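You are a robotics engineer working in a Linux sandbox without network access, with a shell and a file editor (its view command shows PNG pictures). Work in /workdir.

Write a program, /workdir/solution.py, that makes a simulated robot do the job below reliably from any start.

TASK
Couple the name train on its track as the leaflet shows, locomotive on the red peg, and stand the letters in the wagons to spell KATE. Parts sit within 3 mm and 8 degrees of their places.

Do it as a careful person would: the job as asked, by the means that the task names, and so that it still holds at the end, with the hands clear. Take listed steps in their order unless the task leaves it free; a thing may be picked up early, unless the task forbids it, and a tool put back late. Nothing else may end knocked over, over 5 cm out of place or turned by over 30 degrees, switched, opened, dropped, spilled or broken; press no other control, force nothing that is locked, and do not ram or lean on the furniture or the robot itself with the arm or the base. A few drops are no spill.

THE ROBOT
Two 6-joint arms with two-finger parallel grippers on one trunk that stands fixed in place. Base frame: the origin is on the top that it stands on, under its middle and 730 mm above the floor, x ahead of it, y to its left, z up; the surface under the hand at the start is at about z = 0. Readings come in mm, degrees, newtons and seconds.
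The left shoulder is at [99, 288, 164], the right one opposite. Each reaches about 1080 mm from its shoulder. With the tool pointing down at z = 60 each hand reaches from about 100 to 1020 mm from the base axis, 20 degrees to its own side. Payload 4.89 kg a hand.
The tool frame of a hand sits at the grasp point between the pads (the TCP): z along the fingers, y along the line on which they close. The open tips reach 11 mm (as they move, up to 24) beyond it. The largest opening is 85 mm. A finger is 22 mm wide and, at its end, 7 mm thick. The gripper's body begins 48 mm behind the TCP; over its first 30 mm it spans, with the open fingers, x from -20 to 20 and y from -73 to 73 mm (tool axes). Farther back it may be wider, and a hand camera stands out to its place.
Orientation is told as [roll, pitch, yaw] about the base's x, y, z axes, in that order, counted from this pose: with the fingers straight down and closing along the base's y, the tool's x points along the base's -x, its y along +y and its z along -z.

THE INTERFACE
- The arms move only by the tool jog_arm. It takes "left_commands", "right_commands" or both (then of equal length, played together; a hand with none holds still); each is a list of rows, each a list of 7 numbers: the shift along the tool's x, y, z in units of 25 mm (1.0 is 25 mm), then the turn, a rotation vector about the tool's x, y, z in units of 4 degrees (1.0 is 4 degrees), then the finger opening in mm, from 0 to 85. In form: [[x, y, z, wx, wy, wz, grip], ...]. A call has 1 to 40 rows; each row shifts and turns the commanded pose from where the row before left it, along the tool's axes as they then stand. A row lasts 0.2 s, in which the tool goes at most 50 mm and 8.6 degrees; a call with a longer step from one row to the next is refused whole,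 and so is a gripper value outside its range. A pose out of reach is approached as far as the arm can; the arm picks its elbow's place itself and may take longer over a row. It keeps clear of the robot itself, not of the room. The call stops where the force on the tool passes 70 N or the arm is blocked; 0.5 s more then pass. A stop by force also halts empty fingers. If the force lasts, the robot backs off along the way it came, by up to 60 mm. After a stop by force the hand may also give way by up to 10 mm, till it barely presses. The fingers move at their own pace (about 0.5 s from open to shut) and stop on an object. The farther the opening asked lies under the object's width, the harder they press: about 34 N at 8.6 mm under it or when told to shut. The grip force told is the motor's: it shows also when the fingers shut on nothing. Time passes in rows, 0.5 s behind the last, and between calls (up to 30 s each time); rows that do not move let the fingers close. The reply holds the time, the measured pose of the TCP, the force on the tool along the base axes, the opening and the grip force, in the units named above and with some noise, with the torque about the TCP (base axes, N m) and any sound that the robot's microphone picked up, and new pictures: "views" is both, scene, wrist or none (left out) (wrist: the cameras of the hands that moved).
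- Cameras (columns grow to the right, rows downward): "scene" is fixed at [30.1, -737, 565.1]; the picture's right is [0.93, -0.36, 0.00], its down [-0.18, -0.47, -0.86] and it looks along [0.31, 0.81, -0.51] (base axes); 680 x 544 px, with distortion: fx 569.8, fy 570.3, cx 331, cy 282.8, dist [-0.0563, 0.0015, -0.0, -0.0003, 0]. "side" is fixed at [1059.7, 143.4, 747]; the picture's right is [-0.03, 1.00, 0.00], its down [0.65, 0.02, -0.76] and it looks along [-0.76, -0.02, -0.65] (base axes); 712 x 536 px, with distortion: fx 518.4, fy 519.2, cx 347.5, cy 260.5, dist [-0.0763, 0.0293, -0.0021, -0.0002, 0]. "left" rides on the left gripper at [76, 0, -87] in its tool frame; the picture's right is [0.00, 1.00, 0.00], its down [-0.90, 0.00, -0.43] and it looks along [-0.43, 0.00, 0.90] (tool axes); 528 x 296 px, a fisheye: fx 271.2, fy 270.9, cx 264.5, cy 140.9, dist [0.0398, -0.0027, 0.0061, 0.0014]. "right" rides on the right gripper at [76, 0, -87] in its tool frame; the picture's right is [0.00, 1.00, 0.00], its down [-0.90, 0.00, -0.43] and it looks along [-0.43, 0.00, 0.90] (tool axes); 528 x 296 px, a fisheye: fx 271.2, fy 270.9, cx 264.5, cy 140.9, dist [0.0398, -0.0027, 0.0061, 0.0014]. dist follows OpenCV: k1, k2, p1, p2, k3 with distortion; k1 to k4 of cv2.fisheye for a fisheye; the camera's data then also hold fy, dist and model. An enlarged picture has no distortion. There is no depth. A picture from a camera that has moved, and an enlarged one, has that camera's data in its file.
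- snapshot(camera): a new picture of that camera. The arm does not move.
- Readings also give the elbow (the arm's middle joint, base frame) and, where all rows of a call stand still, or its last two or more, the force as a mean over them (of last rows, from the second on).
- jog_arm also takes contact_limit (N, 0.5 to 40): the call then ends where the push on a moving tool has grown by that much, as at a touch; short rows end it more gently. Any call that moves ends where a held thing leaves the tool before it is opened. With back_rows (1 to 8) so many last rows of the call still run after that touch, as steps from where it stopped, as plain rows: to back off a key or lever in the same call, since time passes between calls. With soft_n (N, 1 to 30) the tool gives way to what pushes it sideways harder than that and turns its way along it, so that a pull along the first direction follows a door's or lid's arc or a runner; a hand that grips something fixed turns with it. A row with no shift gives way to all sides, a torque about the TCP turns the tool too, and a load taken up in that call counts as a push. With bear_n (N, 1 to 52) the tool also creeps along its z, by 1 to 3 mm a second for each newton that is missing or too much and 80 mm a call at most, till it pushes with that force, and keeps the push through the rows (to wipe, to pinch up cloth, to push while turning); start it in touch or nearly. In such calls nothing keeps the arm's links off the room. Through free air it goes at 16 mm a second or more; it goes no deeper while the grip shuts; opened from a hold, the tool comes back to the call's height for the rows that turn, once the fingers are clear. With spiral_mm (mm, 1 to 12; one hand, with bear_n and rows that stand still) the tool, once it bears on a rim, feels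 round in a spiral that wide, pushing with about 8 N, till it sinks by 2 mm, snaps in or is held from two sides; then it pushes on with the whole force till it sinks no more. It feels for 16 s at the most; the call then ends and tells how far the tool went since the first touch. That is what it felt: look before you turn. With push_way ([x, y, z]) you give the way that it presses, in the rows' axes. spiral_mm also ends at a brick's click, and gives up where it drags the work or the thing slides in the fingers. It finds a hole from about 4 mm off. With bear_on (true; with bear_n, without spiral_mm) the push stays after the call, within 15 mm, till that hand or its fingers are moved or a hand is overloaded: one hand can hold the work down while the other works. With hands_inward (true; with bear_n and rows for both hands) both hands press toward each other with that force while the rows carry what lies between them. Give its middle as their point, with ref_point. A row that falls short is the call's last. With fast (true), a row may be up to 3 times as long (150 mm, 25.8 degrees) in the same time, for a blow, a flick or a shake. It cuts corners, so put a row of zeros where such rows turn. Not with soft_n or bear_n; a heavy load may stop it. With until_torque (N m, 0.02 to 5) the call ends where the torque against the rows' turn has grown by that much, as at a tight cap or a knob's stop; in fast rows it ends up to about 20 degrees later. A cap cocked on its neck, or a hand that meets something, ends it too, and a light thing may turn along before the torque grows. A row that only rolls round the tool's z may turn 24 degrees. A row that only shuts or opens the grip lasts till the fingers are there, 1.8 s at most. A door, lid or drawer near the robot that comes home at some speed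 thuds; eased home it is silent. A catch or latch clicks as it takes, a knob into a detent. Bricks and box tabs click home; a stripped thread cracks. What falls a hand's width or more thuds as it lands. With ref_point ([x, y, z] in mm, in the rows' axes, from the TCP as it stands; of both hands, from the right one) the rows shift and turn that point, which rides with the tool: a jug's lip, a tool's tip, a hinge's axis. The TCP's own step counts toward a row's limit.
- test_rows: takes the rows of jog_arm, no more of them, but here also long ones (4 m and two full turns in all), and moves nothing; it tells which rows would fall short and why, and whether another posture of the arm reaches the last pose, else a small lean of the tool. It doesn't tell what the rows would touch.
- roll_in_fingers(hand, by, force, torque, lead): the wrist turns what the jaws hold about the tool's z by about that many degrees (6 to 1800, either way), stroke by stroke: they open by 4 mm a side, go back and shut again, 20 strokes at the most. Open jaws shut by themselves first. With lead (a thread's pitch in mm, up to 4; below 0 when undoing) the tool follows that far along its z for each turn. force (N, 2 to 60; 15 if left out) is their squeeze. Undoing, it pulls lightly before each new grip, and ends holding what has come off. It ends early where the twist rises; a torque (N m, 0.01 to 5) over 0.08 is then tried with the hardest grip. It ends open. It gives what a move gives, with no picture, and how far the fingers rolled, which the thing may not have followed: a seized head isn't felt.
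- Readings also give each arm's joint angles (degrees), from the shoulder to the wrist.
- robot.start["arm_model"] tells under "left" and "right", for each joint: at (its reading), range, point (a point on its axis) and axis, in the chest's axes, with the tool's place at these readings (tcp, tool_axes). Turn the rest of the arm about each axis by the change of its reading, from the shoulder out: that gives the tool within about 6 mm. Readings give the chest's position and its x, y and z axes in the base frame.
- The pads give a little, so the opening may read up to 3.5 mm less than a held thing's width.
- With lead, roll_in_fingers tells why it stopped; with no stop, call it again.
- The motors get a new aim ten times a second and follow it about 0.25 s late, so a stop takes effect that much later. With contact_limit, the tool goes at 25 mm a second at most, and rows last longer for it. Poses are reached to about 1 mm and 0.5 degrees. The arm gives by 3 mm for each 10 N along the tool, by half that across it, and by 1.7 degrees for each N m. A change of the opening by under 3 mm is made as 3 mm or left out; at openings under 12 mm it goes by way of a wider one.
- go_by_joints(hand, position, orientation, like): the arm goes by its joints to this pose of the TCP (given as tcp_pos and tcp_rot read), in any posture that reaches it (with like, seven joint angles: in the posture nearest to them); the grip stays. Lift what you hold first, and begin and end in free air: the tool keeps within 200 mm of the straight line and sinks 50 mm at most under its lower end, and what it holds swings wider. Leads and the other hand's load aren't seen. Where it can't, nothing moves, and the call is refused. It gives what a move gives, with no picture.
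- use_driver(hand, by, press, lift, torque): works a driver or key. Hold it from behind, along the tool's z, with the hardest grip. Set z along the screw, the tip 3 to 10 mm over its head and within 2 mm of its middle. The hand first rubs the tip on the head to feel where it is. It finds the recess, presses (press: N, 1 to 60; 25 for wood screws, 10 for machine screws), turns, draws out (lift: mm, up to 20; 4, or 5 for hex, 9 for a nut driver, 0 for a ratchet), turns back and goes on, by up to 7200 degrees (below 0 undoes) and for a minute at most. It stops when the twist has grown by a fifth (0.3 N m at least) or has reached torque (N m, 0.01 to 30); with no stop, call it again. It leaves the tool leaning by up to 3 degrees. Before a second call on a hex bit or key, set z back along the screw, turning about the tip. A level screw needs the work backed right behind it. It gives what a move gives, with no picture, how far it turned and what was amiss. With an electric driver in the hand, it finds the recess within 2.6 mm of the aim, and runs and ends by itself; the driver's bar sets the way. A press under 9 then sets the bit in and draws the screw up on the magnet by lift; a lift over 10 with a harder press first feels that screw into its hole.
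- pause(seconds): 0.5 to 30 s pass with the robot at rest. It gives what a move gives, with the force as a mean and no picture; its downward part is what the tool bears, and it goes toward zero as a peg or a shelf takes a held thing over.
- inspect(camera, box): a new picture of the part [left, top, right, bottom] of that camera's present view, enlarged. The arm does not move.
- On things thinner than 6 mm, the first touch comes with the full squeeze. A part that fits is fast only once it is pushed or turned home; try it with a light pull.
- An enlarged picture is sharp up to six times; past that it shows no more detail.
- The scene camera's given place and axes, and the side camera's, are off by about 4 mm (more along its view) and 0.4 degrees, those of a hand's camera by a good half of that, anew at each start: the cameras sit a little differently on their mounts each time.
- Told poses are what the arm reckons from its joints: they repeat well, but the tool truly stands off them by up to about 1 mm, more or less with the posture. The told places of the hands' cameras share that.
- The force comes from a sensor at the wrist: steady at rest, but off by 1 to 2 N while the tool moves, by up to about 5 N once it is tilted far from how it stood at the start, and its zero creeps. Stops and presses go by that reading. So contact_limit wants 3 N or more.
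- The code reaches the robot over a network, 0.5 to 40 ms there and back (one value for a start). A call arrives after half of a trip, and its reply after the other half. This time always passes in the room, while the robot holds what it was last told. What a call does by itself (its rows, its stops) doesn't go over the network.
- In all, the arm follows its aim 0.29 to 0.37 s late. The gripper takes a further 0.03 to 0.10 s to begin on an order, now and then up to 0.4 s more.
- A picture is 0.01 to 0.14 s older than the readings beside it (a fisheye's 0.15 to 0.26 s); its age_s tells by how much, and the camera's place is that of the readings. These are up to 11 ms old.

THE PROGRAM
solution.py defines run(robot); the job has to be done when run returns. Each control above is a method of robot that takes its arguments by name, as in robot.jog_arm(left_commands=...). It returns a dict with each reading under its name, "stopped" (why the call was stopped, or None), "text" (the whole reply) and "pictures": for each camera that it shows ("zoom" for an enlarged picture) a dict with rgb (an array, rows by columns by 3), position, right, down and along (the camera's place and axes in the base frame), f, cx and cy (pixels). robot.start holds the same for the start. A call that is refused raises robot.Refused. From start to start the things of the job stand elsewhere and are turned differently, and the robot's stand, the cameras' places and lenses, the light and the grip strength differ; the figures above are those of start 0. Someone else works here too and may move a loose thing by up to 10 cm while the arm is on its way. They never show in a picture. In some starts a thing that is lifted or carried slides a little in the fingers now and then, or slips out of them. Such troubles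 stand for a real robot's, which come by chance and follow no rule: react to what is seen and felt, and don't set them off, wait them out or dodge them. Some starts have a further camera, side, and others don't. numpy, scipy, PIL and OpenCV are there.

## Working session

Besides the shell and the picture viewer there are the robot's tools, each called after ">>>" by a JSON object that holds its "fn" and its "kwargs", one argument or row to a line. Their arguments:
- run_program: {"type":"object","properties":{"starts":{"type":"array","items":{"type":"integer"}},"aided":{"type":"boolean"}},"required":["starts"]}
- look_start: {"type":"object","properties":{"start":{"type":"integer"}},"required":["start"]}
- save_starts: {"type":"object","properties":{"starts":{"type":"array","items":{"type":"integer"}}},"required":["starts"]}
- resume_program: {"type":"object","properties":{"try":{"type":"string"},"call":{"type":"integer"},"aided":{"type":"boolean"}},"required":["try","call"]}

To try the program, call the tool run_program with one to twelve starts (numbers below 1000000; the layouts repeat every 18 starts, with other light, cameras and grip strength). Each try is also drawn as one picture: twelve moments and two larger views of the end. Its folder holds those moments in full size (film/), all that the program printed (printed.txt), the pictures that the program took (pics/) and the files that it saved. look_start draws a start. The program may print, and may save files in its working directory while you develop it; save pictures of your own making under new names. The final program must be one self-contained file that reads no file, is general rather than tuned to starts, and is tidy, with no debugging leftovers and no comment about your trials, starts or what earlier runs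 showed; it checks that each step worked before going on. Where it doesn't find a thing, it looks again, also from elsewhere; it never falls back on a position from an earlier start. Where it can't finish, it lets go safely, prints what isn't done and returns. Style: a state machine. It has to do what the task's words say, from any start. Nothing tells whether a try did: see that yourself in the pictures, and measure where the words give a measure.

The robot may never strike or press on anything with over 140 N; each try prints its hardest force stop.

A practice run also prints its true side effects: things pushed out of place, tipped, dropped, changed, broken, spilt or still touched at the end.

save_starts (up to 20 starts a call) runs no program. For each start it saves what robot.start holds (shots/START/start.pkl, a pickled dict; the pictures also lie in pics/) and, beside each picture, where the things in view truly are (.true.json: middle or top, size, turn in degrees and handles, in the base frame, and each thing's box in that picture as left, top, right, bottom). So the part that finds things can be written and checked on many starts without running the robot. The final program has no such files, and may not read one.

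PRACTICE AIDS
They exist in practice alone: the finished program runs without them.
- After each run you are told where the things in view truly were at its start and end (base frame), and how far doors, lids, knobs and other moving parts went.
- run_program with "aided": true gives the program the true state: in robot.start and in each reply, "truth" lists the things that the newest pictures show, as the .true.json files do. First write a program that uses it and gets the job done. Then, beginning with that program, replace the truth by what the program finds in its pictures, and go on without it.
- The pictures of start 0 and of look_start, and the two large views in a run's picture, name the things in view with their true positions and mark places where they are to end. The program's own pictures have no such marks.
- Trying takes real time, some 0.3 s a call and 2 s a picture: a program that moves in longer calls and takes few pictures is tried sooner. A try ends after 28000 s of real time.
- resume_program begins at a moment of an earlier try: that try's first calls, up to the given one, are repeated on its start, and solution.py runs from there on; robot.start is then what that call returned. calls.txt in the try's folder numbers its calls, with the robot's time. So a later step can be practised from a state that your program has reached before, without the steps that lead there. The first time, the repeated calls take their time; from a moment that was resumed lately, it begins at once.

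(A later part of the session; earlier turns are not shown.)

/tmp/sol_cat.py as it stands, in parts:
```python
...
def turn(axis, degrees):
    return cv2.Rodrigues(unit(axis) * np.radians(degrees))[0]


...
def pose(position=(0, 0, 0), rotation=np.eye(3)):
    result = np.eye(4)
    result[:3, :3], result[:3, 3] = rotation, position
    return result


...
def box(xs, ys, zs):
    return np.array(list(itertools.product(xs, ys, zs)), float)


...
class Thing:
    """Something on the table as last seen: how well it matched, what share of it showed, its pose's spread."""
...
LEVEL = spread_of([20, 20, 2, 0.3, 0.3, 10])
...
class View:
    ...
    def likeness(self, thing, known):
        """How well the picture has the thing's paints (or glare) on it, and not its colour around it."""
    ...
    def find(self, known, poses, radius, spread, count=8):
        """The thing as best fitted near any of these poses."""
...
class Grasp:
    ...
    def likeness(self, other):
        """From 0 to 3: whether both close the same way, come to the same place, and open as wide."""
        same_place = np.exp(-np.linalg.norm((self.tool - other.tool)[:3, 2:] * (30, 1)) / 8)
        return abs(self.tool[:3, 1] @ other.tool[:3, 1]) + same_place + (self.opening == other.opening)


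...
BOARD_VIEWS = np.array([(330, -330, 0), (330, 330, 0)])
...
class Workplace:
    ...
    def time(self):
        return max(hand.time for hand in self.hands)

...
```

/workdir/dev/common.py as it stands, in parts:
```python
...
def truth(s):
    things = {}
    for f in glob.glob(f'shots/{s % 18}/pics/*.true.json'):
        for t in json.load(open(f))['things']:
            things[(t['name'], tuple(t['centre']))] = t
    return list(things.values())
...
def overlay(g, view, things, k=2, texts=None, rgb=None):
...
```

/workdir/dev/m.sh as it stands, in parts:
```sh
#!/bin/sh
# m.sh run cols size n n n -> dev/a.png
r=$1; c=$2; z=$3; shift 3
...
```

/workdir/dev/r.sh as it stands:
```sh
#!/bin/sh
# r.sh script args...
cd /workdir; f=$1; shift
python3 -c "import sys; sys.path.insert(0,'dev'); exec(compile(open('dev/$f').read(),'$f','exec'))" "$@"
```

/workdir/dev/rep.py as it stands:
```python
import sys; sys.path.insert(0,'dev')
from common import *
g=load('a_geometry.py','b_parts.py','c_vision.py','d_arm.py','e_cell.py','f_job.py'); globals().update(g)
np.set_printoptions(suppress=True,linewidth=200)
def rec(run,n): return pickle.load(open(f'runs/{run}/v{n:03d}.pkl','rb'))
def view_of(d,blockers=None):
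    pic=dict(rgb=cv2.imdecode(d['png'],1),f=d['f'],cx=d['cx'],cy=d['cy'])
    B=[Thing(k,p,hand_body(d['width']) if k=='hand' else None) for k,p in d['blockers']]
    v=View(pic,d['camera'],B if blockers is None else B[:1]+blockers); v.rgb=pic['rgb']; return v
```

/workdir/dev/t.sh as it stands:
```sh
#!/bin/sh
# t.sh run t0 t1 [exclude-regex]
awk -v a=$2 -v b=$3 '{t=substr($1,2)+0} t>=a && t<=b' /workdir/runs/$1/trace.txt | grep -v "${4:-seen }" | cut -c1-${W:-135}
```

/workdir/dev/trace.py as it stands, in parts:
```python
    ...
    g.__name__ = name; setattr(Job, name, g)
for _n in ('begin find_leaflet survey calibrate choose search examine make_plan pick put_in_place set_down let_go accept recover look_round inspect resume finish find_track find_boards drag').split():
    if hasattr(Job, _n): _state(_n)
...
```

>>> {"fn": "run_program", "kwargs": {
  "starts": [72,73,74,76,77,78,79,80,83,85,88,89]
}}

```text
start 72: the program ran to its end; ended at 941 s after 517 calls; force stops 0; side effects: none; picture: runs/017_start72/film.png
truly, at the start (base frame, mm): train track middle [348.0, 42.0, 17.0], turned -86.0 degrees; toy locomotive middle [562.0, 325.0, 33.0], turned -141.0 degrees; toy wagon middle [231.0, 320.0, 21.0], turned -168.0 degrees; toy wagon middle [321.0, 424.0, 27.0], turned -177.0 degrees; toy wagon middle [350.0, 509.0, 20.0], turned -120.0 degrees; toy wagon middle [251.0, 23.0, 15.0], turned 83.0 degrees; purple letter middle [450.0, -265.0, 30.0], turned -90.0 degrees; red letter middle [375.0, -265.0, 30.0], turned -90.0 degrees; green letter middle [375.0, -365.0, 30.0], turned -90.0 degrees; yellow letter middle [300.0, -365.0, 30.0], turned -90.0 degrees; name train leaflet middle [611.0, 9.0, 133.0], turned -90.0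 degrees; pink letter middle [450.0, -365.0, 30.0], turned -90.0 degrees; letter board middle [370.0, -315.0, 6.0], turned -90.0 degrees; teal letter middle [300.0, -265.0, 30.0], turned -90.0 degrees; wagon board middle [380.0, 378.0, 6.0], turned -85.0 degrees
truly, at the end (base frame, mm): train track middle [348.0, 42.0, 17.0], turned -86.0 degrees; toy locomotive middle [340.0, 167.0, 40.0], turned -87.0 degrees; toy wagon middle [349.0, 33.0, 26.0], turned -86.0 degrees; toy wagon middle [353.0, -28.0, 26.0], turned -87.0 degrees; toy wagon middle [357.0, -90.0, 26.0], turned -86.0 degrees; toy wagon middle [344.0, 95.0, 26.0], turned -85.0 degrees; purple letter middle [358.0, -90.0, 58.0], turned -86.0 degrees; red letter middle [344.0, 94.0, 58.0], turned -86.0 degrees; green letter middle [353.0, -29.0, 58.0], turned -87.0 degrees; yellow letter middle [349.0, 33.0, 58.0], turned -86.0 degrees
[304] practice let go of wagon at [400.  55.]
[304] recover step 2: practice
[343] drag
[362] over step 2: the part is no longer where it was
[438] practice let go of wagon at [308.  23.]
[438] recover step 3: practice
[688] practice let go of K at [305.  24.]
[688] recover step 5: practice
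end t=941 calls=517 views=128 real=2984 cpu=174 tries=[1, 1, 1, 4, 4, 1, 2, 1, 1, 1] placed=9 rss=208

start 73: the program ran to its end; ended at 1495 s after 878 calls; force stops 0; side effects: none; picture: runs/017_start73/film.png
truly, at the start (base frame, mm): train track middle [395.0, -65.0, 17.0], turned -92.0 degrees; toy locomotive middle [436.0, 221.0, 41.0], turned -149.0 degrees; toy wagon middle [273.0, 258.0, 27.0], turned 41.0 degrees; toy wagon middle [466.0, 365.0, 27.0], turned 97.0 degrees; toy wagon middle [248.0, 63.0, 15.0], turned -49.0 degrees; toy wagon middle [251.0, 364.0, 27.0], turned 148.0 degrees; purple letter middle [450.0, -365.0, 30.0], turned -90.0 degrees; red letter middle [375.0, -365.0, 30.0], turned -90.0 degrees; green letter middle [375.0, -465.0, 30.0], turned -90.0 degrees; yellow letter middle [300.0, -465.0, 30.0], turned -90.0 degrees; pink letter middle [450.0, -465.0, 30.0], turned -90.0 degrees; name train leaflet middle [623.0, -98.0, 133.0], turned -90.0 degrees; green lead plug middle [369.0, -602.0, 7.0], turned -90.0 degrees; letter board middle [370.0, -415.0, 6.0], turned -90.0 degrees; green lead plug middle [369.0, -678.0, 7.0], turned -90.0 degrees; teal letter middle [300.0, -365.0, 30.0], turned -90.0 degrees
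truly, at the end (base frame, mm): train track middle [395.0, -65.0, 17.0], turned -92.0 degrees; toy locomotive middle [399.0, 61.0, 40.0], turned -91.0 degrees; toy wagon middle [396.0, -73.0, 26.0], turned -93.0 degrees; toy wagon middle [393.0, -135.0, 26.0], turned -92.0 degrees; toy wagon middle [398.0, -11.0, 26.0], turned -91.0 degrees; toy wagon middle [392.0, -198.0, 26.0], turned -92.0 degrees; purple letter middle [392.0, -199.0, 58.0], turned -92.0 degrees; red letter middle [398.0, -12.0, 58.0], turned -91.0 degrees; green letter middle [393.0, -137.0, 58.0], turned -92.0 degrees; yellow letter middle [396.0, -73.0, 58.0], turned -93.0 degrees
[384] practice let go of wagon at [ 346. -190.]
[384] recover step 4: practice
[577] practice let go of K at [364. -59.]
[577] recover step 5: practice
[734] recover step 5: the part does not go into its place
[807] over step 5: the part did not stay in its place
[812] over step 5: the part is no longer where it was
[812] search step 5: the part is no longer where it was
[836] over step 5: the part is no longer where it was
[836] search step 5: the part is no longer where it was
[1042] search step 5: the part was not found
[1069] over step 5: the part is no longer where it was
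[1069] search step 5: the part is no longer where it was
[1244] practice let go of E at [ 344. -104.]
[1244] recover step 8: practice
[1295] drag
[1331] recover step 8: the arm was stopped on its way
end t=1495 calls=878 views=239 real=5127 cpu=315 tries=[1, 1, 1, 1, 1, 4, 11, 1, 1, 5] placed=9 rss=199

start 74: the program ran to its end; ended at 1360 s after 742 calls; force stops 0; side effects: none; picture: runs/017_start74/film.png
truly, at the start (base frame, mm): train track middle [391.0, -80.0, 17.0], turned -96.0 degrees; toy locomotive middle [470.0, 247.0, 41.0], turned 17.0 degrees; toy wagon middle [210.0, 138.0, 20.0], turned -75.0 degrees; toy wagon middle [304.0, 204.0, 27.0], turned 135.0 degrees; toy wagon middle [253.0, 373.0, 20.0], turned -136.0 degrees; toy wagon middle [353.0, 318.0, 27.0], turned -43.0 degrees; purple letter middle [450.0, -365.0, 30.0], turned -90.0 degrees; red letter middle [375.0, -365.0, 30.0], turned -90.0 degrees; green letter middle [375.0, -465.0, 30.0], turned -90.0 degrees; yellow letter middle [300.0, -465.0, 30.0], turned -90.0 degrees; name train leaflet middle [613.0, -62.0, 133.0], turned -91.0 degrees; pink letter middle [450.0, -465.0, 30.0], turned -90.0 degrees; wagon board middle [354.0, 245.0, 6.0], turned -87.0 degrees; letter board middle [370.0, -415.0, 6.0], turned -90.0 degrees; teal letter middle [300.0, -365.0, 30.0], turned -90.0 degrees; green lead plug middle [369.0, -602.0, 7.0], turned -90.0 degrees
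truly, at the end (base frame, mm): train track middle [391.0, -80.0, 17.0], turned -96.0 degrees; toy locomotive middle [405.0, 44.0, 40.0], turned -96.0 degrees; toy wagon middle [397.0, -28.0, 26.0], turned -96.0 degrees; toy wagon middle [391.0, -89.0, 26.0], turned -97.0 degrees; toy wagon middle [377.0, -212.0, 26.0], turned -96.0 degrees; toy wagon middle [384.0, -151.0, 26.0], turned -97.0 degrees; purple letter middle [377.0, -213.0, 58.0], turned -96.0 degrees; red letter middle [397.0, -29.0, 58.0], turned -96.0 degrees; green letter middle [384.0, -151.0, 58.0], turned -96.0 degrees; yellow letter middle [391.0, -89.0, 58.0], turned -97.0 degrees
[535] practice let go of A at [450.  -3.]
[535] recover step 6: practice
[586] over step 6: the part is no longer where it was
[819] practice let go of T at [ 430. -169.]
[819] recover step 7: practice
[868] drag
[871] recover step 7: the fingers met something on their way to the part
[965] recover step 7: the arm was stopped on its way
[1161] practice let go of E at [515. -56.]
[1161] recover step 8: practice
[1182] drag
end t=1360 calls=742 views=159 real=4605 cpu=316 tries=[1, 1, 1, 1, 1, 2, 1, 6, 7, 5] placed=9 rss=203

start 76: the program ran to its end; ended at 1179 s after 635 calls; force stops 0; side effects: none; picture: runs/017_start76/film.png
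truly, at the start (base frame, mm): train track middle [336.0, -134.0, 17.0], turned 41.0 degrees; toy locomotive middle [505.0, 281.0, 34.0], turned -37.0 degrees; toy wagon middle [463.0, 137.0, 16.0], turned 88.0 degrees; toy wagon middle [390.0, 361.0, 27.0], turned 104.0 degrees; toy wagon middle [298.0, 352.0, 27.0], turned -84.0 degrees; toy wagon middle [181.0, 355.0, 20.0], turned -67.0 degrees; purple letter middle [450.0, -365.0, 30.0], turned -90.0 degrees; red letter middle [375.0, -365.0, 30.0], turned -90.0 degrees; green letter middle [375.0, -465.0, 30.0], turned -90.0 degrees; yellow letter middle [300.0, -465.0, 30.0], turned -90.0 degrees; name train leaflet middle [614.0, -86.0, 133.0], turned -91.0 degrees; pink letter middle [450.0, -465.0, 30.0], turned -90.0 degrees; letter board middle [370.0, -415.0, 6.0], turned -90.0 degrees; green lead plug middle [369.0, -602.0, 7.0], turned -90.0 degrees; wagon board middle [337.0, 272.0, 6.0], turned -80.0 degrees; teal letter middle [300.0, -365.0, 30.0], turned -90.0 degrees
truly, at the end (base frame, mm): train track middle [337.0, -134.0, 17.0], turned 41.0 degrees; toy locomotive middle [241.0, -215.0, 40.0], turned 41.0 degrees; toy wagon middle [296.0, -168.0, 26.0], turned 40.0 degrees; toy wagon middle [391.0, -87.0, 26.0], turned 41.0 degrees; toy wagon middle [344.0, -127.0, 26.0], turned 40.0 degrees; toy wagon middle [438.0, -47.0, 26.0], turned 40.0 degrees; purple letter middle [439.0, -46.0, 58.0], turned 40.0 degrees; red letter middle [297.0, -167.0, 58.0], turned 40.0 degrees; green letter middle [392.0, -87.0, 58.0], turned 41.0 degrees; yellow letter middle [345.0, -126.0, 58.0], turned -140.0 degrees
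[467] practice let go of A at [513. -62.]
[467] recover step 6: practice
[512] drag
[552] recover step 6: the fingers did not close on the part as meant
[566] over step 6: the part is no longer where it was
[767] practice let go of T at [ 292. -239.]
[767] recover step 7: practice
[822] recover step 7: the fingers met something on their way to the part
[847] recover step 7: the fingers met something on their way to the part
[874] recover step 7: the fingers met something on their way to the part
[899] recover step 7: the fingers met something on their way to the part
[931] drag
end t=1180 calls=635 views=144 real=4088 cpu=234 tries=[1, 1, 1, 1, 1, 1, 1, 8, 9, 1] placed=9 rss=209

start 77: the program ran to its end; ended at 989 s after 532 calls; force stops 0; side effects: none; picture: runs/017_start77/film.png
truly, at the start (base frame, mm): train track middle [340.0, -83.0, 17.0], turned -95.0 degrees; toy locomotive middle [492.0, 451.0, 17.0], turned -168.0 degrees; toy wagon middle [500.0, 256.0, 27.0], turned 123.0 degrees; toy wagon middle [454.0, 168.0, 27.0], turned -3.0 degrees; toy wagon middle [247.0, 312.0, 20.0], turned -74.0 degrees; toy wagon middle [322.0, 300.0, 27.0], turned 111.0 degrees; purple letter middle [435.0, -363.0, 30.0], turned -91.0 degrees; red letter middle [360.0, -362.0, 30.0], turned -91.0 degrees; green letter middle [357.0, -462.0, 30.0], turned -91.0 degrees; yellow letter middle [282.0, -460.0, 30.0], turned -91.0 degrees; pink letter middle [432.0, -463.0, 30.0], turned -91.0 degrees; name train leaflet middle [618.0, -109.0, 133.0], turned -89.0 degrees; letter board middle [354.0, -412.0, 6.0], turned -91.0 degrees; teal letter middle [285.0, -360.0, 30.0], turned -91.0 degrees; wagon board middle [394.0, 259.0, 6.0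], turned -89.0 degrees; green lead plug middle [369.0, -602.0, 7.0], turned -90.0 degrees
truly, at the end (base frame, mm): train track middle [340.0, -83.0, 17.0], turned -95.0 degrees; toy locomotive middle [350.0, 42.0, 40.0], turned -94.0 degrees; toy wagon middle [340.0, -92.0, 26.0], turned -94.0 degrees; toy wagon middle [344.0, -30.0, 26.0], turned -95.0 degrees; toy wagon middle [330.0, -215.0, 26.0], turned -95.0 degrees; toy wagon middle [335.0, -154.0, 26.0], turned -95.0 degrees; purple letter middle [330.0, -216.0, 58.0], turned -95.0 degrees; red letter middle [344.0, -31.0, 58.0], turned -95.0 degrees; green letter middle [335.0, -155.0, 58.0], turned 85.0 degrees; yellow letter middle [340.0, -92.0, 58.0], turned 86.0 degrees
[463] practice let go of K at [504.  78.]
[463] recover step 5: practice
[548] recover step 6: the fingers met something on their way to the part
[588] practice let go of A at [ 273. -231.]
[588] recover step 6: practice
[626] over step 6: the part is no longer where it was
[639] drag
[820] practice let go of T at [ 365. -193.]
[820] recover step 7: practice
[868] over step 7: the part is no longer where it was
end t=989 calls=532 views=133 real=3285 cpu=199 tries=[1, 1, 1, 1, 1, 1, 2, 7, 3, 1] placed=9 rss=199

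start 78: the program ran to its end; ended at 946 s after 491 calls; force stops 0; side effects: none; picture: runs/017_start78/film.png
truly, at the start (base frame, mm): train track middle [356.0, 85.0, 17.0], turned -84.0 degrees; toy locomotive middle [467.0, 521.0, 41.0], turned 129.0 degrees; toy wagon middle [214.0, 182.0, 15.0], turned 152.0 degrees; toy wagon middle [240.0, 432.0, 20.0], turned -87.0 degrees; toy wagon middle [307.0, 504.0, 27.0], turned -97.0 degrees; toy wagon middle [433.0, 378.0, 27.0], turned 128.0 degrees; purple letter middle [450.0, -215.0, 30.0], turned -90.0 degrees; red letter middle [375.0, -215.0, 30.0], turned -90.0 degrees; green letter middle [375.0, -315.0, 30.0], turned -90.0 degrees; yellow letter middle [300.0, -315.0, 30.0], turned -90.0 degrees; name train leaflet middle [620.0, 58.0, 133.0], turned -91.0 degrees; pink letter middle [450.0, -315.0, 30.0], turned -90.0 degrees; letter board middle [370.0, -265.0, 6.0], turned -90.0 degrees; teal letter middle [300.0, -215.0, 30.0], turned -90.0 degrees
truly, at the end (base frame, mm): train track middle [356.0, 85.0, 17.0], turned -84.0 degrees; toy locomotive middle [344.0, 209.0, 40.0], turned -84.0 degrees; toy wagon middle [352.0, 138.0, 26.0], turned -84.0 degrees; toy wagon middle [363.0, 15.0, 26.0], turned -85.0 degrees; toy wagon middle [369.0, -46.0, 26.0], turned -84.0 degrees; toy wagon middle [358.0, 76.0, 26.0], turned -85.0 degrees; purple letter middle [369.0, -47.0, 58.0], turned -84.0 degrees; red letter middle [352.0, 137.0, 58.0], turned -84.0 degrees; green letter middle [363.0, 14.0, 58.0], turned -85.0 degrees; yellow letter middle [358.0, 76.0, 58.0], turned 95.0 degrees
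[303] recover step 2: the arm was stopped on its way
[497] practice let go of K at [521.  -6.]
[497] recover step 5: practice
[673] practice let go of A at [ 505. -132.]
[673] recover step 6: practice
end t=946 calls=491 views=113 real=3045 cpu=165 tries=[1, 1, 1, 2, 1, 1, 4, 4, 1, 1] placed=9 rss=208

start 79: the program ran to its end; ended at 1300 s after 703 calls; force stops 1, the hardest at 70 N; side effects: none; picture: runs/017_start79/film.png
truly, at the start (base frame, mm): train track middle [370.0, -90.0, 17.0], turned -90.0 degrees; toy locomotive middle [469.0, 43.0, 29.0], turned -87.0 degrees; toy wagon middle [359.0, 409.0, 21.0], turned 140.0 degrees; toy wagon middle [300.0, 204.0, 27.0], turned 39.0 degrees; toy wagon middle [229.0, 385.0, 27.0], turned 66.0 degrees; toy wagon middle [284.0, -71.0, 15.0], turned 0.0 degrees; purple letter middle [443.0, -363.0, 30.0], turned -91.0 degrees; red letter middle [368.0, -361.0, 30.0], turned -91.0 degrees; green letter middle [365.0, -461.0, 30.0], turned -91.0 degrees; yellow letter middle [290.0, -459.0, 30.0], turned -91.0 degrees; wagon board middle [336.0, 279.0, 6.0], turned -89.0 degrees; name train leaflet middle [621.0, -73.0, 133.0], turned -90.0 degrees; pink letter middle [440.0, -463.0, 30.0], turned -91.0 degrees; letter board middle [361.0, -411.0, 6.0], turned -91.0 degrees; teal letter middle [293.0, -360.0, 30.0], turned -91.0 degrees
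truly, at the end (base frame, mm): train track middle [370.0, -90.0, 17.0], turned -90.0 degrees; toy locomotive middle [370.0, 35.0, 40.0], turned -90.0 degrees; toy wagon middle [370.0, -223.0, 26.0], turned -91.0 degrees; toy wagon middle [370.0, -99.0, 26.0], turned -90.0 degrees; toy wagon middle [371.0, -161.0, 26.0], turned -89.0 degrees; toy wagon middle [370.0, -37.0, 26.0], turned -90.0 degrees; purple letter middle [371.0, -224.0, 58.0], turned -90.0 degrees; red letter middle [370.0, -38.0, 58.0], turned -90.0 degrees; green letter middle [371.0, -162.0, 58.0], turned -89.0 degrees; yellow letter middle [370.0, -100.0, 58.0], turned 90.0 degrees
[444] practice let go of K at [ 422. -223.]
[444] recover step 5: practice
[581] practice let go of A at [ 421. -216.]
[581] recover step 6: practice
[629] drag
[668] recover step 6: the fingers did not close on the part as meant
[690] over step 6: the part is no longer where it was
[707] over step 6: the part is no longer where it was
[729] recover step 6: the fingers did not close on the part as meant
[758] recover step 6: the fingers met something on their way to the part
[791] recover step 6: the fingers met something on their way to the part
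[819] drag
[979] over step 7: the part is no longer where it was
[1060] practice let go of E at [522. -47.]
[1060] recover step 8: practice
[1083] drag
[1138] recover step 8: the arm was stopped on its way
end t=1300 calls=703 views=161 real=4324 cpu=260 tries=[1, 1, 1, 1, 1, 1, 3, 12, 2, 5] placed=9 rss=214

start 80: the program ran to its end; ended at 1048 s after 588 calls; force stops 0; side effects: none; picture: runs/017_start80/film.png
truly, at the start (base frame, mm): train track middle [399.0, 15.0, 17.0], turned -87.0 degrees; toy locomotive middle [266.0, 49.0, 29.0], turned -21.0 degrees; toy wagon middle [370.0, 272.0, 27.0], turned -29.0 degrees; toy wagon middle [223.0, 202.0, 15.0], turned -85.0 degrees; toy wagon middle [451.0, 402.0, 27.0], turned -164.0 degrees; toy wagon middle [403.0, 499.0, 15.0], turned -39.0 degrees; purple letter middle [450.0, -265.0, 30.0], turned -90.0 degrees; red letter middle [375.0, -265.0, 30.0], turned -90.0 degrees; green letter middle [375.0, -365.0, 30.0], turned -90.0 degrees; yellow letter middle [300.0, -365.0, 30.0], turned -90.0 degrees; pink letter middle [450.0, -365.0, 30.0], turned -90.0 degrees; letter board middle [370.0, -315.0, 6.0], turned -90.0 degrees; name train leaflet middle [621.0, 31.0, 133.0], turned -90.0 degrees; teal letter middle [300.0, -265.0, 30.0], turned -90.0 degrees; wagon board middle [368.0, 349.0, 6.0], turned -91.0 degrees; green lead plug middle [369.0, -502.0, 7.0], turned -90.0 degrees
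truly, at the end (base frame, mm): train track middle [399.0, 15.0, 17.0], turned -87.0 degrees; toy locomotive middle [391.0, 140.0, 40.0], turned -86.0 degrees; toy wagon middle [396.0, 69.0, 26.0], turned -86.0 degrees; toy wagon middle [400.0, 7.0, 26.0], turned -87.0 degrees; toy wagon middle [406.0, -116.0, 26.0], turned -87.0 degrees; toy wagon middle [403.0, -54.0, 26.0], turned -87.0 degrees; purple letter middle [406.0, -117.0, 58.0], turned -87.0 degrees; red letter middle [396.0, 68.0, 58.0], turned -86.0 degrees; green letter middle [403.0, -55.0, 58.0], turned -87.0 degrees; yellow letter middle [400.0, 7.0, 58.0], turned -87.0 degrees
[283] practice let go of wagon at [449. -73.]
[283] recover step 2: practice
[326] drag
[344] over step 2: the part is no longer where it was
[492] recover step 3: the fingers did not close on the part as meant
[525] practice let go of wagon at [351. -58.]
[525] recover step 3: practice
[556] drag
[712] over step 4: the part is no longer where it was
[802] practice let go of K at [354.  74.]
[802] recover step 5: practice
end t=1048 calls=588 views=138 real=3453 cpu=195 tries=[1, 1, 1, 6, 6, 2, 2, 1, 1, 1] placed=9 rss=202

start 83: the program ran to its end; ended at 1234 s after 738 calls; force stops 0; side effects: none; picture: runs/017_start83/film.png
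truly, at the start (base frame, mm): train track middle [363.0, -39.0, 17.0], turned -87.0 degrees; toy locomotive middle [460.0, 281.0, 41.0], turned -118.0 degrees; toy wagon middle [214.0, 255.0, 15.0], turned -120.0 degrees; toy wagon middle [252.0, 130.0, 15.0], turned -9.0 degrees; toy wagon middle [493.0, 378.0, 27.0], turned -17.0 degrees; toy wagon middle [460.0, 73.0, 15.0], turned -60.0 degrees; purple letter middle [450.0, -315.0, 30.0], turned -90.0 degrees; red letter middle [375.0, -315.0, 30.0], turned -90.0 degrees; green letter middle [375.0, -415.0, 30.0], turned -90.0 degrees; yellow letter middle [300.0, -415.0, 30.0], turned -90.0 degrees; name train leaflet middle [610.0, -40.0, 133.0], turned -90.0 degrees; pink letter middle [450.0, -415.0, 30.0], turned -90.0 degrees; letter board middle [370.0, -365.0, 6.0], turned -90.0 degrees; wagon board middle [381.0, 330.0, 6.0], turned -86.0 degrees; teal letter middle [300.0, -315.0, 30.0], turned -90.0 degrees
truly, at the end (base frame, mm): train track middle [363.0, -39.0, 17.0], turned -87.0 degrees; toy locomotive middle [357.0, 85.0, 40.0], turned -87.0 degrees; toy wagon middle [371.0, -171.0, 26.0], turned -87.0 degrees; toy wagon middle [364.0, -48.0, 26.0], turned -87.0 degrees; toy wagon middle [368.0, -110.0, 26.0], turned -87.0 degrees; toy wagon middle [361.0, 14.0, 26.0], turned -87.0 degrees; purple letter middle [371.0, -173.0, 58.0], turned -87.0 degrees; red letter middle [361.0, 13.0, 58.0], turned -87.0 degrees; green letter middle [368.0, -110.0, 58.0], turned -87.0 degrees; yellow letter middle [363.0, -49.0, 58.0], turned -87.0 degrees
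[307] recover step 3: the fingers did not close on the part as meant
[361] over step 4: the part is no longer where it was
[461] practice let go of K at [415. -85.]
[461] recover step 5: practice
[551] recover step 5: the arm was stopped on its way
[594] recover step 5: the arm was stopped on its way
[622] over step 5: the part is no longer where it was
[699] practice let go of A at [ 331. -218.]
[699] recover step 6: practice
[813] recover step 6: the part met something above a free spot
[985] practice let go of T at [316.  69.]
[985] recover step 7: practice
[1044] drag
[1172] recover step 8: the arm was stopped on its way
end t=1234 calls=738 views=152 real=4109 cpu=238 tries=[1, 1, 1, 1, 2, 2, 6, 6, 4, 2] placed=9 rss=209

start 85: the program ran to its end; ended at 1038 s after 578 calls; force stops 0; side effects: none; picture: runs/017_start85/film.png
truly, at the start (base frame, mm): train track middle [367.0, -23.0, 17.0], turned -96.0 degrees; toy locomotive middle [228.0, 63.0, 29.0], turned -85.0 degrees; toy wagon middle [268.0, 254.0, 21.0], turned -73.0 degrees; toy wagon middle [248.0, 416.0, 20.0], turned -66.0 degrees; toy wagon middle [507.0, 333.0, 27.0], turned 159.0 degrees; toy wagon middle [485.0, 463.0, 21.0], turned 64.0 degrees; purple letter middle [450.0, -315.0, 30.0], turned -90.0 degrees; red letter middle [375.0, -315.0, 30.0], turned -90.0 degrees; green letter middle [375.0, -415.0, 30.0], turned -90.0 degrees; yellow letter middle [300.0, -415.0, 30.0], turned -90.0 degrees; name train leaflet middle [620.0, -43.0, 133.0], turned -91.0 degrees; pink letter middle [450.0, -415.0, 30.0], turned -90.0 degrees; letter board middle [370.0, -365.0, 6.0], turned -90.0 degrees; wagon board middle [399.0, 324.0, 6.0], turned -83.0 degrees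; teal letter middle [300.0, -315.0, 30.0], turned -90.0 degrees; green lead plug middle [369.0, -552.0, 7.0], turned -90.0 degrees
truly, at the end (base frame, mm): train track middle [367.0, -23.0, 17.0], turned -96.0 degrees; toy locomotive middle [380.0, 102.0, 40.0], turned -96.0 degrees; toy wagon middle [373.0, 31.0, 26.0], turned -95.0 degrees; toy wagon middle [360.0, -92.0, 26.0], turned -96.0 degrees; toy wagon middle [367.0, -31.0, 26.0], turned -96.0 degrees; toy wagon middle [355.0, -154.0, 26.0], turned -95.0 degrees; purple letter middle [355.0, -155.0, 58.0], turned -95.0 degrees; red letter middle [373.0, 30.0, 58.0], turned -95.0 degrees; green letter middle [360.0, -93.0, 58.0], turned -96.0 degrees; yellow letter middle [367.0, -32.0, 58.0], turned -96.0 degrees
[445] practice let go of K at [ 293. -191.]
[445] recover step 5: practice
[487] over step 5: the part is no longer where it was
[510] recover step 5: the fingers met something on their way to the part
[635] practice let go of A at [317.   5.]
[635] recover step 6: practice
[684] drag
[866] practice let go of T at [310. -45.]
[866] recover step 7: practice
end t=1038 calls=578 views=142 real=3444 cpu=189 tries=[1, 1, 1, 1, 1, 1, 5, 5, 2, 1] placed=9 rss=204

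start 88: the program ran to its end; ended at 1039 s after 578 calls; force stops 0; side effects: none; picture: runs/017_start88/film.png
truly, at the start (base frame, mm): train track middle [358.0, 31.0, 17.0], turned -88.0 degrees; toy locomotive middle [432.0, 523.0, 29.0], turned 5.0 degrees; toy wagon middle [415.0, 311.0, 27.0], turned -156.0 degrees; toy wagon middle [244.0, -27.0, 15.0], turned 71.0 degrees; toy wagon middle [206.0, 363.0, 15.0], turned -93.0 degrees; toy wagon middle [294.0, 497.0, 20.0], turned -167.0 degrees; purple letter middle [450.0, -265.0, 30.0], turned -90.0 degrees; red letter middle [375.0, -265.0, 30.0], turned -90.0 degrees; green letter middle [375.0, -365.0, 30.0], turned -90.0 degrees; yellow letter middle [300.0, -365.0, 30.0], turned -90.0 degrees; name train leaflet middle [610.0, 10.0, 133.0], turned -90.0 degrees; pink letter middle [450.0, -365.0, 30.0], turned -90.0 degrees; letter board middle [370.0, -315.0, 6.0], turned -90.0 degrees; teal letter middle [300.0, -265.0, 30.0], turned -90.0 degrees
truly, at the end (base frame, mm): train track middle [358.0, 31.0, 17.0], turned -88.0 degrees; toy locomotive middle [355.0, 156.0, 40.0], turned -88.0 degrees; toy wagon middle [359.0, 23.0, 26.0], turned -88.0 degrees; toy wagon middle [357.0, 84.0, 26.0], turned -88.0 degrees; toy wagon middle [361.0, -39.0, 26.0], turned -87.0 degrees; toy wagon middle [363.0, -101.0, 26.0], turned -89.0 degrees; purple letter middle [363.0, -102.0, 58.0], turned -89.0 degrees; red letter middle [357.0, 83.0, 58.0], turned -89.0 degrees; green letter middle [361.0, -40.0, 58.0], turned -87.0 degrees; yellow letter middle [359.0, 22.0, 58.0], turned 92.0 degrees
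[442] practice let go of K at [410.  25.]
[442] recover step 5: practice
[556] practice let go of A at [406.  79.]
[556] recover step 6: practice
[696] recover step 6: the fingers met something on their way to the part
[834] practice let go of T at [324. -68.]
[834] recover step 7: practice
[890] drag
end t=1039 calls=578 views=140 real=3469 cpu=188 tries=[1, 1, 1, 1, 1, 1, 2, 6, 3, 1] placed=9 rss=208

start 89: the program ran to its end; ended at 1178 s after 635 calls; force stops 0; side effects: none; picture: runs/017_start89/film.png
truly, at the start (base frame, mm): train track middle [358.0, 32.0, 17.0], turned -65.0 degrees; toy locomotive middle [415.0, 314.0, 41.0], turned 12.0 degrees; toy wagon middle [240.0, 423.0, 27.0], turned 151.0 degrees; toy wagon middle [560.0, 284.0, 15.0], turned 149.0 degrees; toy wagon middle [209.0, 312.0, 21.0], turned -97.0 degrees; toy wagon middle [393.0, 442.0, 27.0], turned 98.0 degrees; purple letter middle [450.0, -265.0, 30.0], turned -90.0 degrees; red letter middle [375.0, -265.0, 30.0], turned -90.0 degrees; green letter middle [375.0, -365.0, 30.0], turned -90.0 degrees; yellow letter middle [300.0, -365.0, 30.0], turned -90.0 degrees; pink letter middle [450.0, -365.0, 30.0], turned -90.0 degrees; name train leaflet middle [619.0, 0.0, 133.0], turned -90.0 degrees; letter board middle [370.0, -315.0, 6.0], turned -90.0 degrees; wagon board middle [345.0, 363.0, 6.0], turned -88.0 degrees; teal letter middle [300.0, -265.0, 30.0], turned -90.0 degrees; green lead plug middle [369.0, -502.0, 7.0], turned -90.0 degrees
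truly, at the end (base frame, mm): train track middle [358.0, 32.0, 17.0], turned -65.0 degrees; toy locomotive middle [306.0, 145.0, 40.0], turned -65.0 degrees; toy wagon middle [415.0, -89.0, 26.0], turned -64.0 degrees; toy wagon middle [363.0, 23.0, 26.0], turned -64.0 degrees; toy wagon middle [336.0, 79.0, 26.0], turned -66.0 degrees; toy wagon middle [389.0, -33.0, 26.0], turned -65.0 degrees; purple letter middle [416.0, -90.0, 58.0], turned -64.0 degrees; red letter middle [336.0, 78.0, 58.0], turned -66.0 degrees; green letter middle [390.0, -34.0, 58.0], turned 115.0 degrees; yellow letter middle [363.0, 23.0, 58.0], turned 116.0 degrees
[460] practice let go of K at [323.  27.]
[460] recover step 5: practice
[511] over step 5: the part is no longer where it was
[516] over step 5: the part is no longer where it was
[516] search step 5: the part is no longer where it was
[602] practice let go of A at [ 380. -101.]
[602] recover step 6: practice
[822] practice let go of T at [357. 138.]
[822] recover step 7: practice
[870] over step 7: the part is no longer where it was
[890] drag
[910] over step 7: the part is no longer where it was
[929] over step 7: the part is no longer where it was
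[951] over step 7: the part is no longer where it was
[985] over step 7: the part is no longer where it was
end t=1178 calls=635 views=150 real=4020 cpu=247 tries=[1, 1, 1, 1, 1, 1, 5, 4, 9, 1] placed=9 rss=209
```

```bash
cd /workdir; grep -h "seen board" runs/017_start*/trace.txt | cut -c1-90; for s in 72 73 74 76 77 78 79 80 83 85 88 89; do echo -n "$s:"; grep -c "seen board" runs/017_start$s/trace.txt; done | xargs; grep -n "STOPPED" runs/017_start79/trace.txt | grep -v "touch" | cut -c1-200 | head
```

```text
[171]     seen board [380.1 379.3   6.2] yaw 95.4 tilt 0.1 s0.37 sh1.00
[170]     seen board [374.2 268.9   6.2] yaw 84.4 tilt 0.1 s0.34 sh1.00
[174]     seen board [396.8 431.7   6.4] yaw 104.9 tilt 0.1 s0.40 sh1.00
[164]     seen board [380.7 330.7   6.2] yaw 94.2 tilt 0.1 s0.42 sh1.00
[164]     seen board [396.8 323.    6.2] yaw 96.7 tilt 0.1 s0.32 sh1.00
[169]     seen board [ 371.5 -314.7    6. ] yaw 90.0 tilt 0.1 s0.40 sh1.00
[176]     seen board [349.4 364.1   6. ] yaw 92.1 tilt 0.1 s0.65 sh1.00
72:1 73:1 74:0 76:0 77:0 78:1 79:0 80:0 83:1 85:1 88:0 89:2
791:[504]   STOPPED stopped in row 17 (right hand): the force on the tool changed by as much as was asked; the commanded pose now lies on the row's line, as far along as 
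969:[635]   STOPPED stopped in row 9 (right hand): the force on the tool changed by as much as was asked; the commanded pose now lies on the row's line, as far along as t
1060:[729]   STOPPED stopped in row 1 (right hand): the force on the tool passed its limit at 70 N (the readings are from after the stop); the commanded pose is now the me
1087:[758]   STOPPED stopped in row 16 (right hand): the force on the tool changed by as much as was asked; the commanded pose now lies on the row's line, as far along as 
1114:[791]   STOPPED stopped in row 14 (right hand): the force on the tool changed by as much as was asked; the commanded pose now lies on the row's line, as far along as 
1142:[826]   STOPPED stopped in row 10 (right hand): the force on the tool changed by as much as was asked; the commanded pose now lies on the row's line, as far along as 
1179:[871]   STOPPED stopped in row 18 (right hand): the force on the tool changed by as much as was asked; the commanded pose now lies on the row's line, as far along as 
1212:[918]   STOPPED stopped in row 17 (left hand): the force on the tool changed by as much as was asked; the commanded pose now lies on the row's line, as far along as t
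1436:[1090]   STOPPED stopped in row 10 (right hand): the force on the tool changed by as much as was asked; the commanded pose now lies on the row's line, as far along as 
1462:[1138]   STOPPED stopped in row 13 (left hand): the held thing left the tool; the commanded pose is now the measured one
```

```bash
cd /workdir; for s in 72 73 74 76 77 79 80 83 85 88 89; do grep -E "DRAG|EXAMINE|MAKE_PLAN" runs/017_start$s/trace.txt | grep -A2 -B1 DRAG | grep -v "^--" | cut -c1-120 | sed "s/^/$s /; s/ step . call [0-9]*//"; done; grep -h BEAR runs/017_start72/trace.txt
```

```text
72 [332] MAKE_PLAN wagon [436.8 122.8  15.2] yaw -68.1 tilt 0.3 up [-0. -0.  1.]
72 [343] DRAG [10. 38.  0.]
72 [357] EXAMINE wagon [447.1 161.4  15.2] yaw -68.1 tilt 0.3 up [-0. -0.  1.]
72 [362] EXAMINE wagon [448.2 133.4  14.6] yaw -66.9 tilt 0.1 up [-0.  0.  1.]
73 [1282] MAKE_PLAN E [ 323.8 -215.1    4.6] yaw -131.1 tilt 90.0 up [-0. -1.  0.]
73 [1295] DRAG [-38.   9.   1.]
73 [1310] EXAMINE E [ 285.2 -204.7    4.6] yaw -131.1 tilt 90.0 up [-0. -1.  0.]
73 [1314] MAKE_PLAN E [ 284.6 -205.5    4.4] yaw -131.0 tilt 90.1 up [ 0.01 -1.   -0.  ]
74 [858] MAKE_PLAN T [ 463.1 -199.8   15.7] yaw -24.4 tilt 87.7 up [-1.    0.01  0.04]
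74 [868] DRAG [  0. -39.  -1.]
74 [878] EXAMINE T [ 462.6 -200.3   16.6] yaw -28.3 tilt 87.7 up [-1.    0.    0.04]
74 [882] MAKE_PLAN T [ 462.5 -200.2   14.6] yaw -29.3 tilt 87.6 up [-1.    0.    0.04]
74 [1173] MAKE_PLAN E [476.4 -96.9   7.7] yaw -38.8 tilt 89.6 up [-0.01  1.    0.01]
74 [1182] DRAG [ -1. -42.   2.]
74 [1198] EXAMINE E [ 476.4 -136.9    7.7] yaw -38.8 tilt 89.6 up [-0.01  1.    0.01]
74 [1202] MAKE_PLAN E [ 477.4 -136.     4.3] yaw -38.9 tilt 90.6 up [ 0.    1.   -0.01]
76 [500] MAKE_PLAN A [ 416.6 -146.7    5.6] yaw -31.3 tilt 90.7 up [ 0.    1.   -0.01]
76 [512] DRAG [ 19. -34.   1.]
76 [527] EXAMINE A [ 436.6 -181.3    5.6] yaw -31.3 tilt 90.7 up [ 0.    1.   -0.01]
76 [531] MAKE_PLAN A [ 435.7 -180.2    4.8] yaw -32.1 tilt 89.7 up [0.01 1.   0.01]
76 [911] MAKE_PLAN T [ 331.9 -256.9    4.2] yaw -130.2 tilt 90.2 up [-0.01 -1.   -0.  ]
76 [931] DRAG [40. -0. -1.]
76 [946] EXAMINE T [ 371.9 -256.9    4.2] yaw -130.2 tilt 90.2 up [-0.01 -1.   -0.  ]
76 [951] MAKE_PLAN T [ 373.5 -257.     4. ] yaw -130.5 tilt 90.0 up [-0.01 -1.    0.  ]
77 [630] MAKE_PLAN A [ 174.1 -171.     8.6] yaw -97.7 tilt 88.3 up [-0.    1.    0.03]
77 [639] DRAG [37. -1.  3.]
77 [654] EXAMINE A [ 214.1 -171.     8.6] yaw -97.7 tilt 88.3 up [-0.    1.    0.03]
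77 [659] MAKE_PLAN A [ 213.9 -169.8    5.4] yaw -98.5 tilt 89.6 up [0.02 1.   0.01]
79 [616] MAKE_PLAN A [ 455.8 -269.6    3.4] yaw -133.5 tilt 90.7 up [-0.02 -1.   -0.01]
79 [629] DRAG [ 20. -34.  -1.]
79 [644] EXAMINE A [ 475.8 -304.3    3.4] yaw -133.5 tilt 90.7 up [-0.02 -1.   -0.01]
79 [649] MAKE_PLAN A [ 473.2 -302.5    4.4] yaw -134.2 tilt 88.6 up [-0.01 -1.    0.02]
79 [806] MAKE_PLAN A [ 488.2 -314.1    4.1] yaw -131.4 tilt 90.1 up [ 0.03 -1.   -0.  ]
79 [819] DRAG [-39. -10.  -0.]
79 [834] EXAMINE A [ 449.5 -324.5    4.1] yaw -131.4 tilt 90.1 up [ 0.03 -1.   -0.  ]
79 [838] MAKE_PLAN A [ 451.8 -325.5    4.3] yaw -131.0 tilt 90.3 up [-0.01 -1.   -0.  ]
79 [1072] MAKE_PLAN E [ 460.7 -118.6    6.7] yaw -149.0 tilt 90.3 up [ 0.01 -1.   -0.01]
79 [1083] DRAG [ 8. 38.  2.]
79 [1098] EXAMINE E [471.1 -80.    6.7] yaw -149.0 tilt 90.3 up [ 0.01 -1.   -0.01]
79 [1103] MAKE_PLAN E [470.3 -78.9   4.8] yaw -149.1 tilt 89.9 up [-0. -1.  0.]
80 [308] MAKE_PLAN wagon [ 490.6 -135.1   17.1] yaw 133.5 tilt 115.1 up [-0.02  0.91 -0.42]
80 [326] DRAG [ 0. 39. -0.]
80 [340] EXAMINE wagon [490.6 -95.1  17.1] yaw 133.5 tilt 115.1 up [-0.02  0.91 -0.42]
80 [344] EXAMINE wagon [ 490.6 -135.    17.8] yaw 134.3 tilt 113.0 up [-0.    0.92 -0.39]
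80 [548] MAKE_PLAN wagon [349.3 -87.7  15.8] yaw 80.0 tilt 179.5 up [ 0.01  0.01 -1.  ]
80 [556] DRAG [-40.  -0.   0.]
80 [572] EXAMINE wagon [309.3 -87.7  15.8] yaw 80.0 tilt 179.5 up [ 0.01  0.01 -1.  ]
80 [577] MAKE_PLAN wagon [306.9 -85.7  15.9] yaw 81.6 tilt 179.7 up [-0.    0.01 -1.  ]
83 [1027] MAKE_PLAN T [242.3 122.9   8.4] yaw -114.2 tilt 91.8 up [-0.01  1.   -0.03]
83 [1044] DRAG [12. 35.  5.]
83 [1059] EXAMINE T [252.6 161.5   8.4] yaw -114.2 tilt 91.8 up [-0.01  1.   -0.03]
83 [1063] MAKE_PLAN T [251.3 160.8   4.8] yaw -113.3 tilt 89.5 up [-0.    1.    0.01]
85 [668] MAKE_PLAN A [268.7  36.1   4.7] yaw -162.8 tilt 89.8 up [-0.03  1.    0.  ]
85 [684] DRAG [ 1. 39. -1.]
85 [699] EXAMINE A [268.7  76.1   4.7] yaw -162.8 tilt 89.8 up [-0.03  1.    0.  ]
85 [704] MAKE_PLAN A [268.2  77.9   4.9] yaw -162.6 tilt 89.6 up [-0.01  1.    0.01]
88 [879] MAKE_PLAN T [274.2 -40.4   8.4] yaw -133.2 tilt 88.9 up [0.01 1.   0.02]
88 [890] DRAG [-22.  37.   4.]
88 [906] EXAMINE T [254.2  -5.8   8.4] yaw -133.2 tilt 88.9 up [0.01 1.   0.02]
88 [910] MAKE_PLAN T [252.6  -5.7   4.7] yaw -132.2 tilt 89.8 up [-0.02  1.    0.  ]
89 [876] MAKE_PLAN T [346.2 185.6  11.7] yaw -142.5 tilt 71.4 up [0.04 0.95 0.32]
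89 [890] DRAG [40.  0.  0.]
89 [905] EXAMINE T [386.2 185.6  11.7] yaw -142.5 tilt 71.4 up [0.04 0.95 0.32]
89 [910] EXAMINE T [346.1 189.6  17.1] yaw 33.0 tilt 85.0 up [-0.01 -1.    0.09]
[348]   BEAR time_s: 354.7 | left_tcp_pos: [457.9, 175.6, 41.7] | left_tcp_rot: [0.0, -0.1, -0.1] | left_ft_force: [-0.1, -0.6, 1.0] | left_mean force: [-0.11, -0.73, 0.97] | left_moment: [0.1, -0.02, 0.01] | left_gripper_width: 0.0 | left_finger_force: 28.6 | left_joint angles: [14.9, 12.2, 0.0, 126.8, 139.0, 90.1, 14.8] | left_elbow: [145.1, 390.0, 578.9] | right_tcp_pos: [124.1, -150.5, 650.4] | right_tcp_rot: [-0.1, 0.0, 49.9] | right_ft_force: [-0.
```

```bash
cd /workdir; cat > dev/v_board.py <<'E'
from rep import *
ims=[]
for run in sys.argv[1:]:
    s=int(run.split('start')[1]); T=[t for t in truth(s) if 'board' in t['name']]
    for n in range(10,30):
        d=rec(run,n)
        if d['state']!='find_boards': continue
        v=view_of(d); spot=BOARD_VIEWS[int(v.eye[1]>0)]; t0=time.time()
        poses=[pose(spot+aside,turn(Z,yaw)) for aside in box((-90,0,90),(-90,0,90),(0,)) for yaw in range(0,180,3)]
        b=v.find(Thing('board',None),poses,50,LEVEL); t=min(T,key=lambda t:abs(t['centre'][1]-spot[1])); yaw=np.degrees(np.arctan2(b.pose[1,0],b.pose[0,0]))
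        print(s,n,f'merit {b.merit:.2f} like {v.likeness(b,b):.2f} shown {b.shown:.2f} err',(b.middle-t['centre']).round(1),round((yaw-t['yaw']+90)%180-90,1),f'{time.time()-t0:.1f}s')
        ims.append(cv2.resize(overlay(g,v,[b],1,rgb=v.rgb),(390,390))[:,:,::-1])
while len(ims)%4: ims.append(ims[0]*0)
cv2.imwrite('dev/a.png',np.vstack([np.hstack(ims[i:i+4]) for i in range(0,min(len(ims),12),4)]))
E
dev/r.sh v_board.py 017_start{72,73,74,76,77,78,79,80,83,85,88,89}; W=150 dev/t.sh 017_start79 644 732 "seen \|fit \|find " 
```

```text
72 20 merit 0.03 like 0.06 shown 1.00 err [-23.9  16.3   0.2] 89.9 0.3s
72 21 merit 0.37 like 0.86 shown 1.00 err [0.1 1.3 0.2] 0.4 0.3s
73 20 merit 0.02 like 0.05 shown 1.00 err [1.  0.2 0.2] 0.8 0.3s
73 21 merit 0.34 like 0.59 shown 1.00 err [ 2.2 -2.1  0.2] -0.6 0.3s
74 20 merit 0.03 like 0.07 shown 1.00 err [-16.5 -16.3  -0.4] 89.7 0.2s
74 21 merit 0.10 like 0.17 shown 1.00 err [ 3.9  1.  -0.3] 0.1 0.2s
76 20 merit 0.19 like 0.33 shown 1.00 err [ 3.  -2.1 -0.1] -0.4 0.3s
76 21 merit 0.14 like 0.22 shown 1.00 err [ 3.2 -2.4  0.1] 0.2 0.1s
77 20 merit 0.13 like 0.19 shown 1.00 err [-0.1  2.3 -0.4] -0.0 0.3s
77 21 merit 0.20 like 0.32 shown 1.00 err [-0.9 -0.  -0. ] 0.5 0.4s
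78 20 merit 0.00 like 0.00 shown 1.00 err [ 0.7 -1.1 -0.4] -0.1 0.2s
78 21 merit 0.40 like 1.00 shown 1.00 err [ 26.8 696.7   0.4] 14.9 0.2s
79 20 merit 0.23 like 0.32 shown 1.00 err [ 5.1 -0.2 -0.4] -0.5 0.1s
79 21 merit 0.28 like 0.65 shown 1.00 err [-20.1  18.9   0. ] 89.7 0.2s
80 20 merit 0.09 like 0.13 shown 1.00 err [ 0.6  2.9 -0.1] 0.1 0.1s
80 21 merit 0.04 like 0.08 shown 1.00 err [ 2.1  2.1 -0.1] -0.1 0.2s
83 20 merit 0.07 like 0.12 shown 0.95 err [-21.9  13.   -0. ] 89.9 0.2s
83 21 merit 0.42 like 0.83 shown 1.00 err [-0.3  0.7  0.2] 0.2 0.1s
85 20 merit 0.20 like 0.24 shown 1.00 err [-1.2  0.  -0.3] -0.0 0.1s
85 21 merit 0.32 like 0.68 shown 1.00 err [-2.2 -1.   0.2] -0.3 0.2s
88 20 merit 0.00 like 0.00 shown 1.00 err [-0.1  1.4 -0.5] 0.0 0.1s
88 21 merit 0.21 like 0.36 shown 1.00 err [ 1.6 -0.4 -0.1] -0.0 0.2s
89 20 merit 0.40 like 0.50 shown 1.00 err [1.5 0.3 0. ] 0.0 0.3s
89 21 merit 0.65 like 1.00 shown 1.00 err [ 4.4  1.1 -0. ] 0.1 0.2s
[644]   feel right to [ 487.3 -315.8   61.6] off [ 0.  -1.5 -2.3] F [0.8, 0.4, -0.1]
[644] CHOOSE step 6 call 349 
[644] EXAMINE step 6 call 349 A [ 475.8 -304.3    3.4] yaw -133.5 tilt 90.7 up [-0.02 -1.   -0.01]
[648]   travel right [ 423. -348.  179.] tilt 20 True
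[649]   grip 85 -> 85.0 F [1.1, 1.0, -0.8]
[649]   view 90
[649] MAKE_PLAN step 6 call 353 A [ 473.2 -302.5    4.4] yaw -134.2 tilt 88.6 up [-0.01 -1.    0.02]
[649] PICK step 6 call 355 right w51 o73 cost 9.0 z [0.26 0.97 0.  ] x [ 0.97 -0.26  0.  ] stop [ 252. -192.    4.]
[660]   travel right [ 486. -287.   78.] tilt 15 True
[660]   view 91
[662]   feel right to [ 478.4 -293.6   60.6] off [ 0.6 -0.1  0.4] F [0.7, 0.4, 0.3]
[666]   feel right to [ 476.  -298.2   26. ] off [0.5 0.2 0.6] F [0.7, 0.3, 0.1]
[668]   grip 0 -> 0.0 F [-3.3, 2.9, 17.4]
[668] RECOVER step 6 call 361 the fingers did not close on the part as meant
[672]   grip 10 -> 9.9 F [0.3, 0.1, 0.3]
[675]   feel right to [ 480.8 -291.2   82.2] off [-1.4 -0.8 -7.2] F [0.5, -0.1, 0.0]
[675] CHOOSE step 6 call 365 
[675] EXAMINE step 6 call 365 A [ 474.1 -301.5    4.8] yaw -133.3 tilt 87.6 up [-0.12 -0.99  0.04]
[679]   travel right [ 407. -311.  180.] tilt 20 True
[680]   grip 85 -> 84.9 F [1.3, 0.7, -0.7]
[680]   view 92
[680] MAKE_PLAN step 6 call 369 A [ 476.6 -314.9   17.9] yaw -128.0 tilt 96.5 up [-0.01 -0.99 -0.11]
[680] PICK step 6 call 371 right w51 o73 cost 9.0 z [0.26 0.97 0.  ] x [ 0.97 -0.26  0.  ] stop [ 250. -194.    4.]
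[690]   travel right [ 495. -304.   91.] tilt 16 True
[690]   view 93
[690]   OVER the part is no longer where it was
[690] CHOOSE step 6 call 374 
[690] EXAMINE step 6 call 374 A [ 476.6 -314.9   17.9] yaw -128.0 tilt 96.5 up [-0.01 -0.99 -0.11]
[695]   travel right [ 412. -292.  193.] tilt 20 True
[696]   grip 85 -> 84.9 F [1.1, 1.1, -0.6]
[696]   view 94
[696] MAKE_PLAN step 6 call 378 A [ 483.5 -312.6   10.5] yaw -132.5 tilt 91.9 up [ 0.02 -1.   -0.03]
[696] PICK step 6 call 380 right w34 o56 cost 9.5 z [0.   0.97 0.26] x [ 0.   -0.26  0.97] stop [ 251. -193.    4.]
[707]   travel right [ 466. -294.   88.] tilt 13 True
[707]   view 95
[707]   OVER the part is no longer where it was
[707] CHOOSE step 6 call 383 
[707] EXAMINE step 6 call 383 A [ 483.5 -312.6   10.5] yaw -132.5 tilt 91.9 up [ 0.02 -1.   -0.03]
[710]   travel right [ 528. -364.  186.] tilt 20 True
[712]   grip 85 -> 85.0 F [0.3, 0.4, -0.5]
[712]   view 96
[712] MAKE_PLAN step 6 call 387 A [ 488.9 -315.7    6.2] yaw -133.0 tilt 89.6 up [ 0.03 -1.    0.01]
[712] PICK step 6 call 389 right w51 o73 cost 9.0 z [0.26 0.97 0.  ] x [ 0.97 -0.26  0.  ] stop [ 251. -193.    4.]
[722]   travel right [ 504. -299.   79.] tilt 17 True
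[722]   view 97
[724]   feel right to [ 498.  -303.    60.1] off [ 0.1 -0.2 -0.2] F [0.3, -0.4, 0.5]
[728]   feel right to [ 492.  -309.6   26.3] off [ 0.5 -0.3  1.1] F [0.0, 0.6, 3.1]
[729]   STOPPED stopped in row 1 (right hand): the force on the tool passed its limit at 70 N (the readings are from after the stop); the commanded po
[729]   grip 0 -> 23.9 F [1.1, -1.0, 3.2]
[729] RECOVER step 6 call 395 the fingers did not close on the part as meant
```

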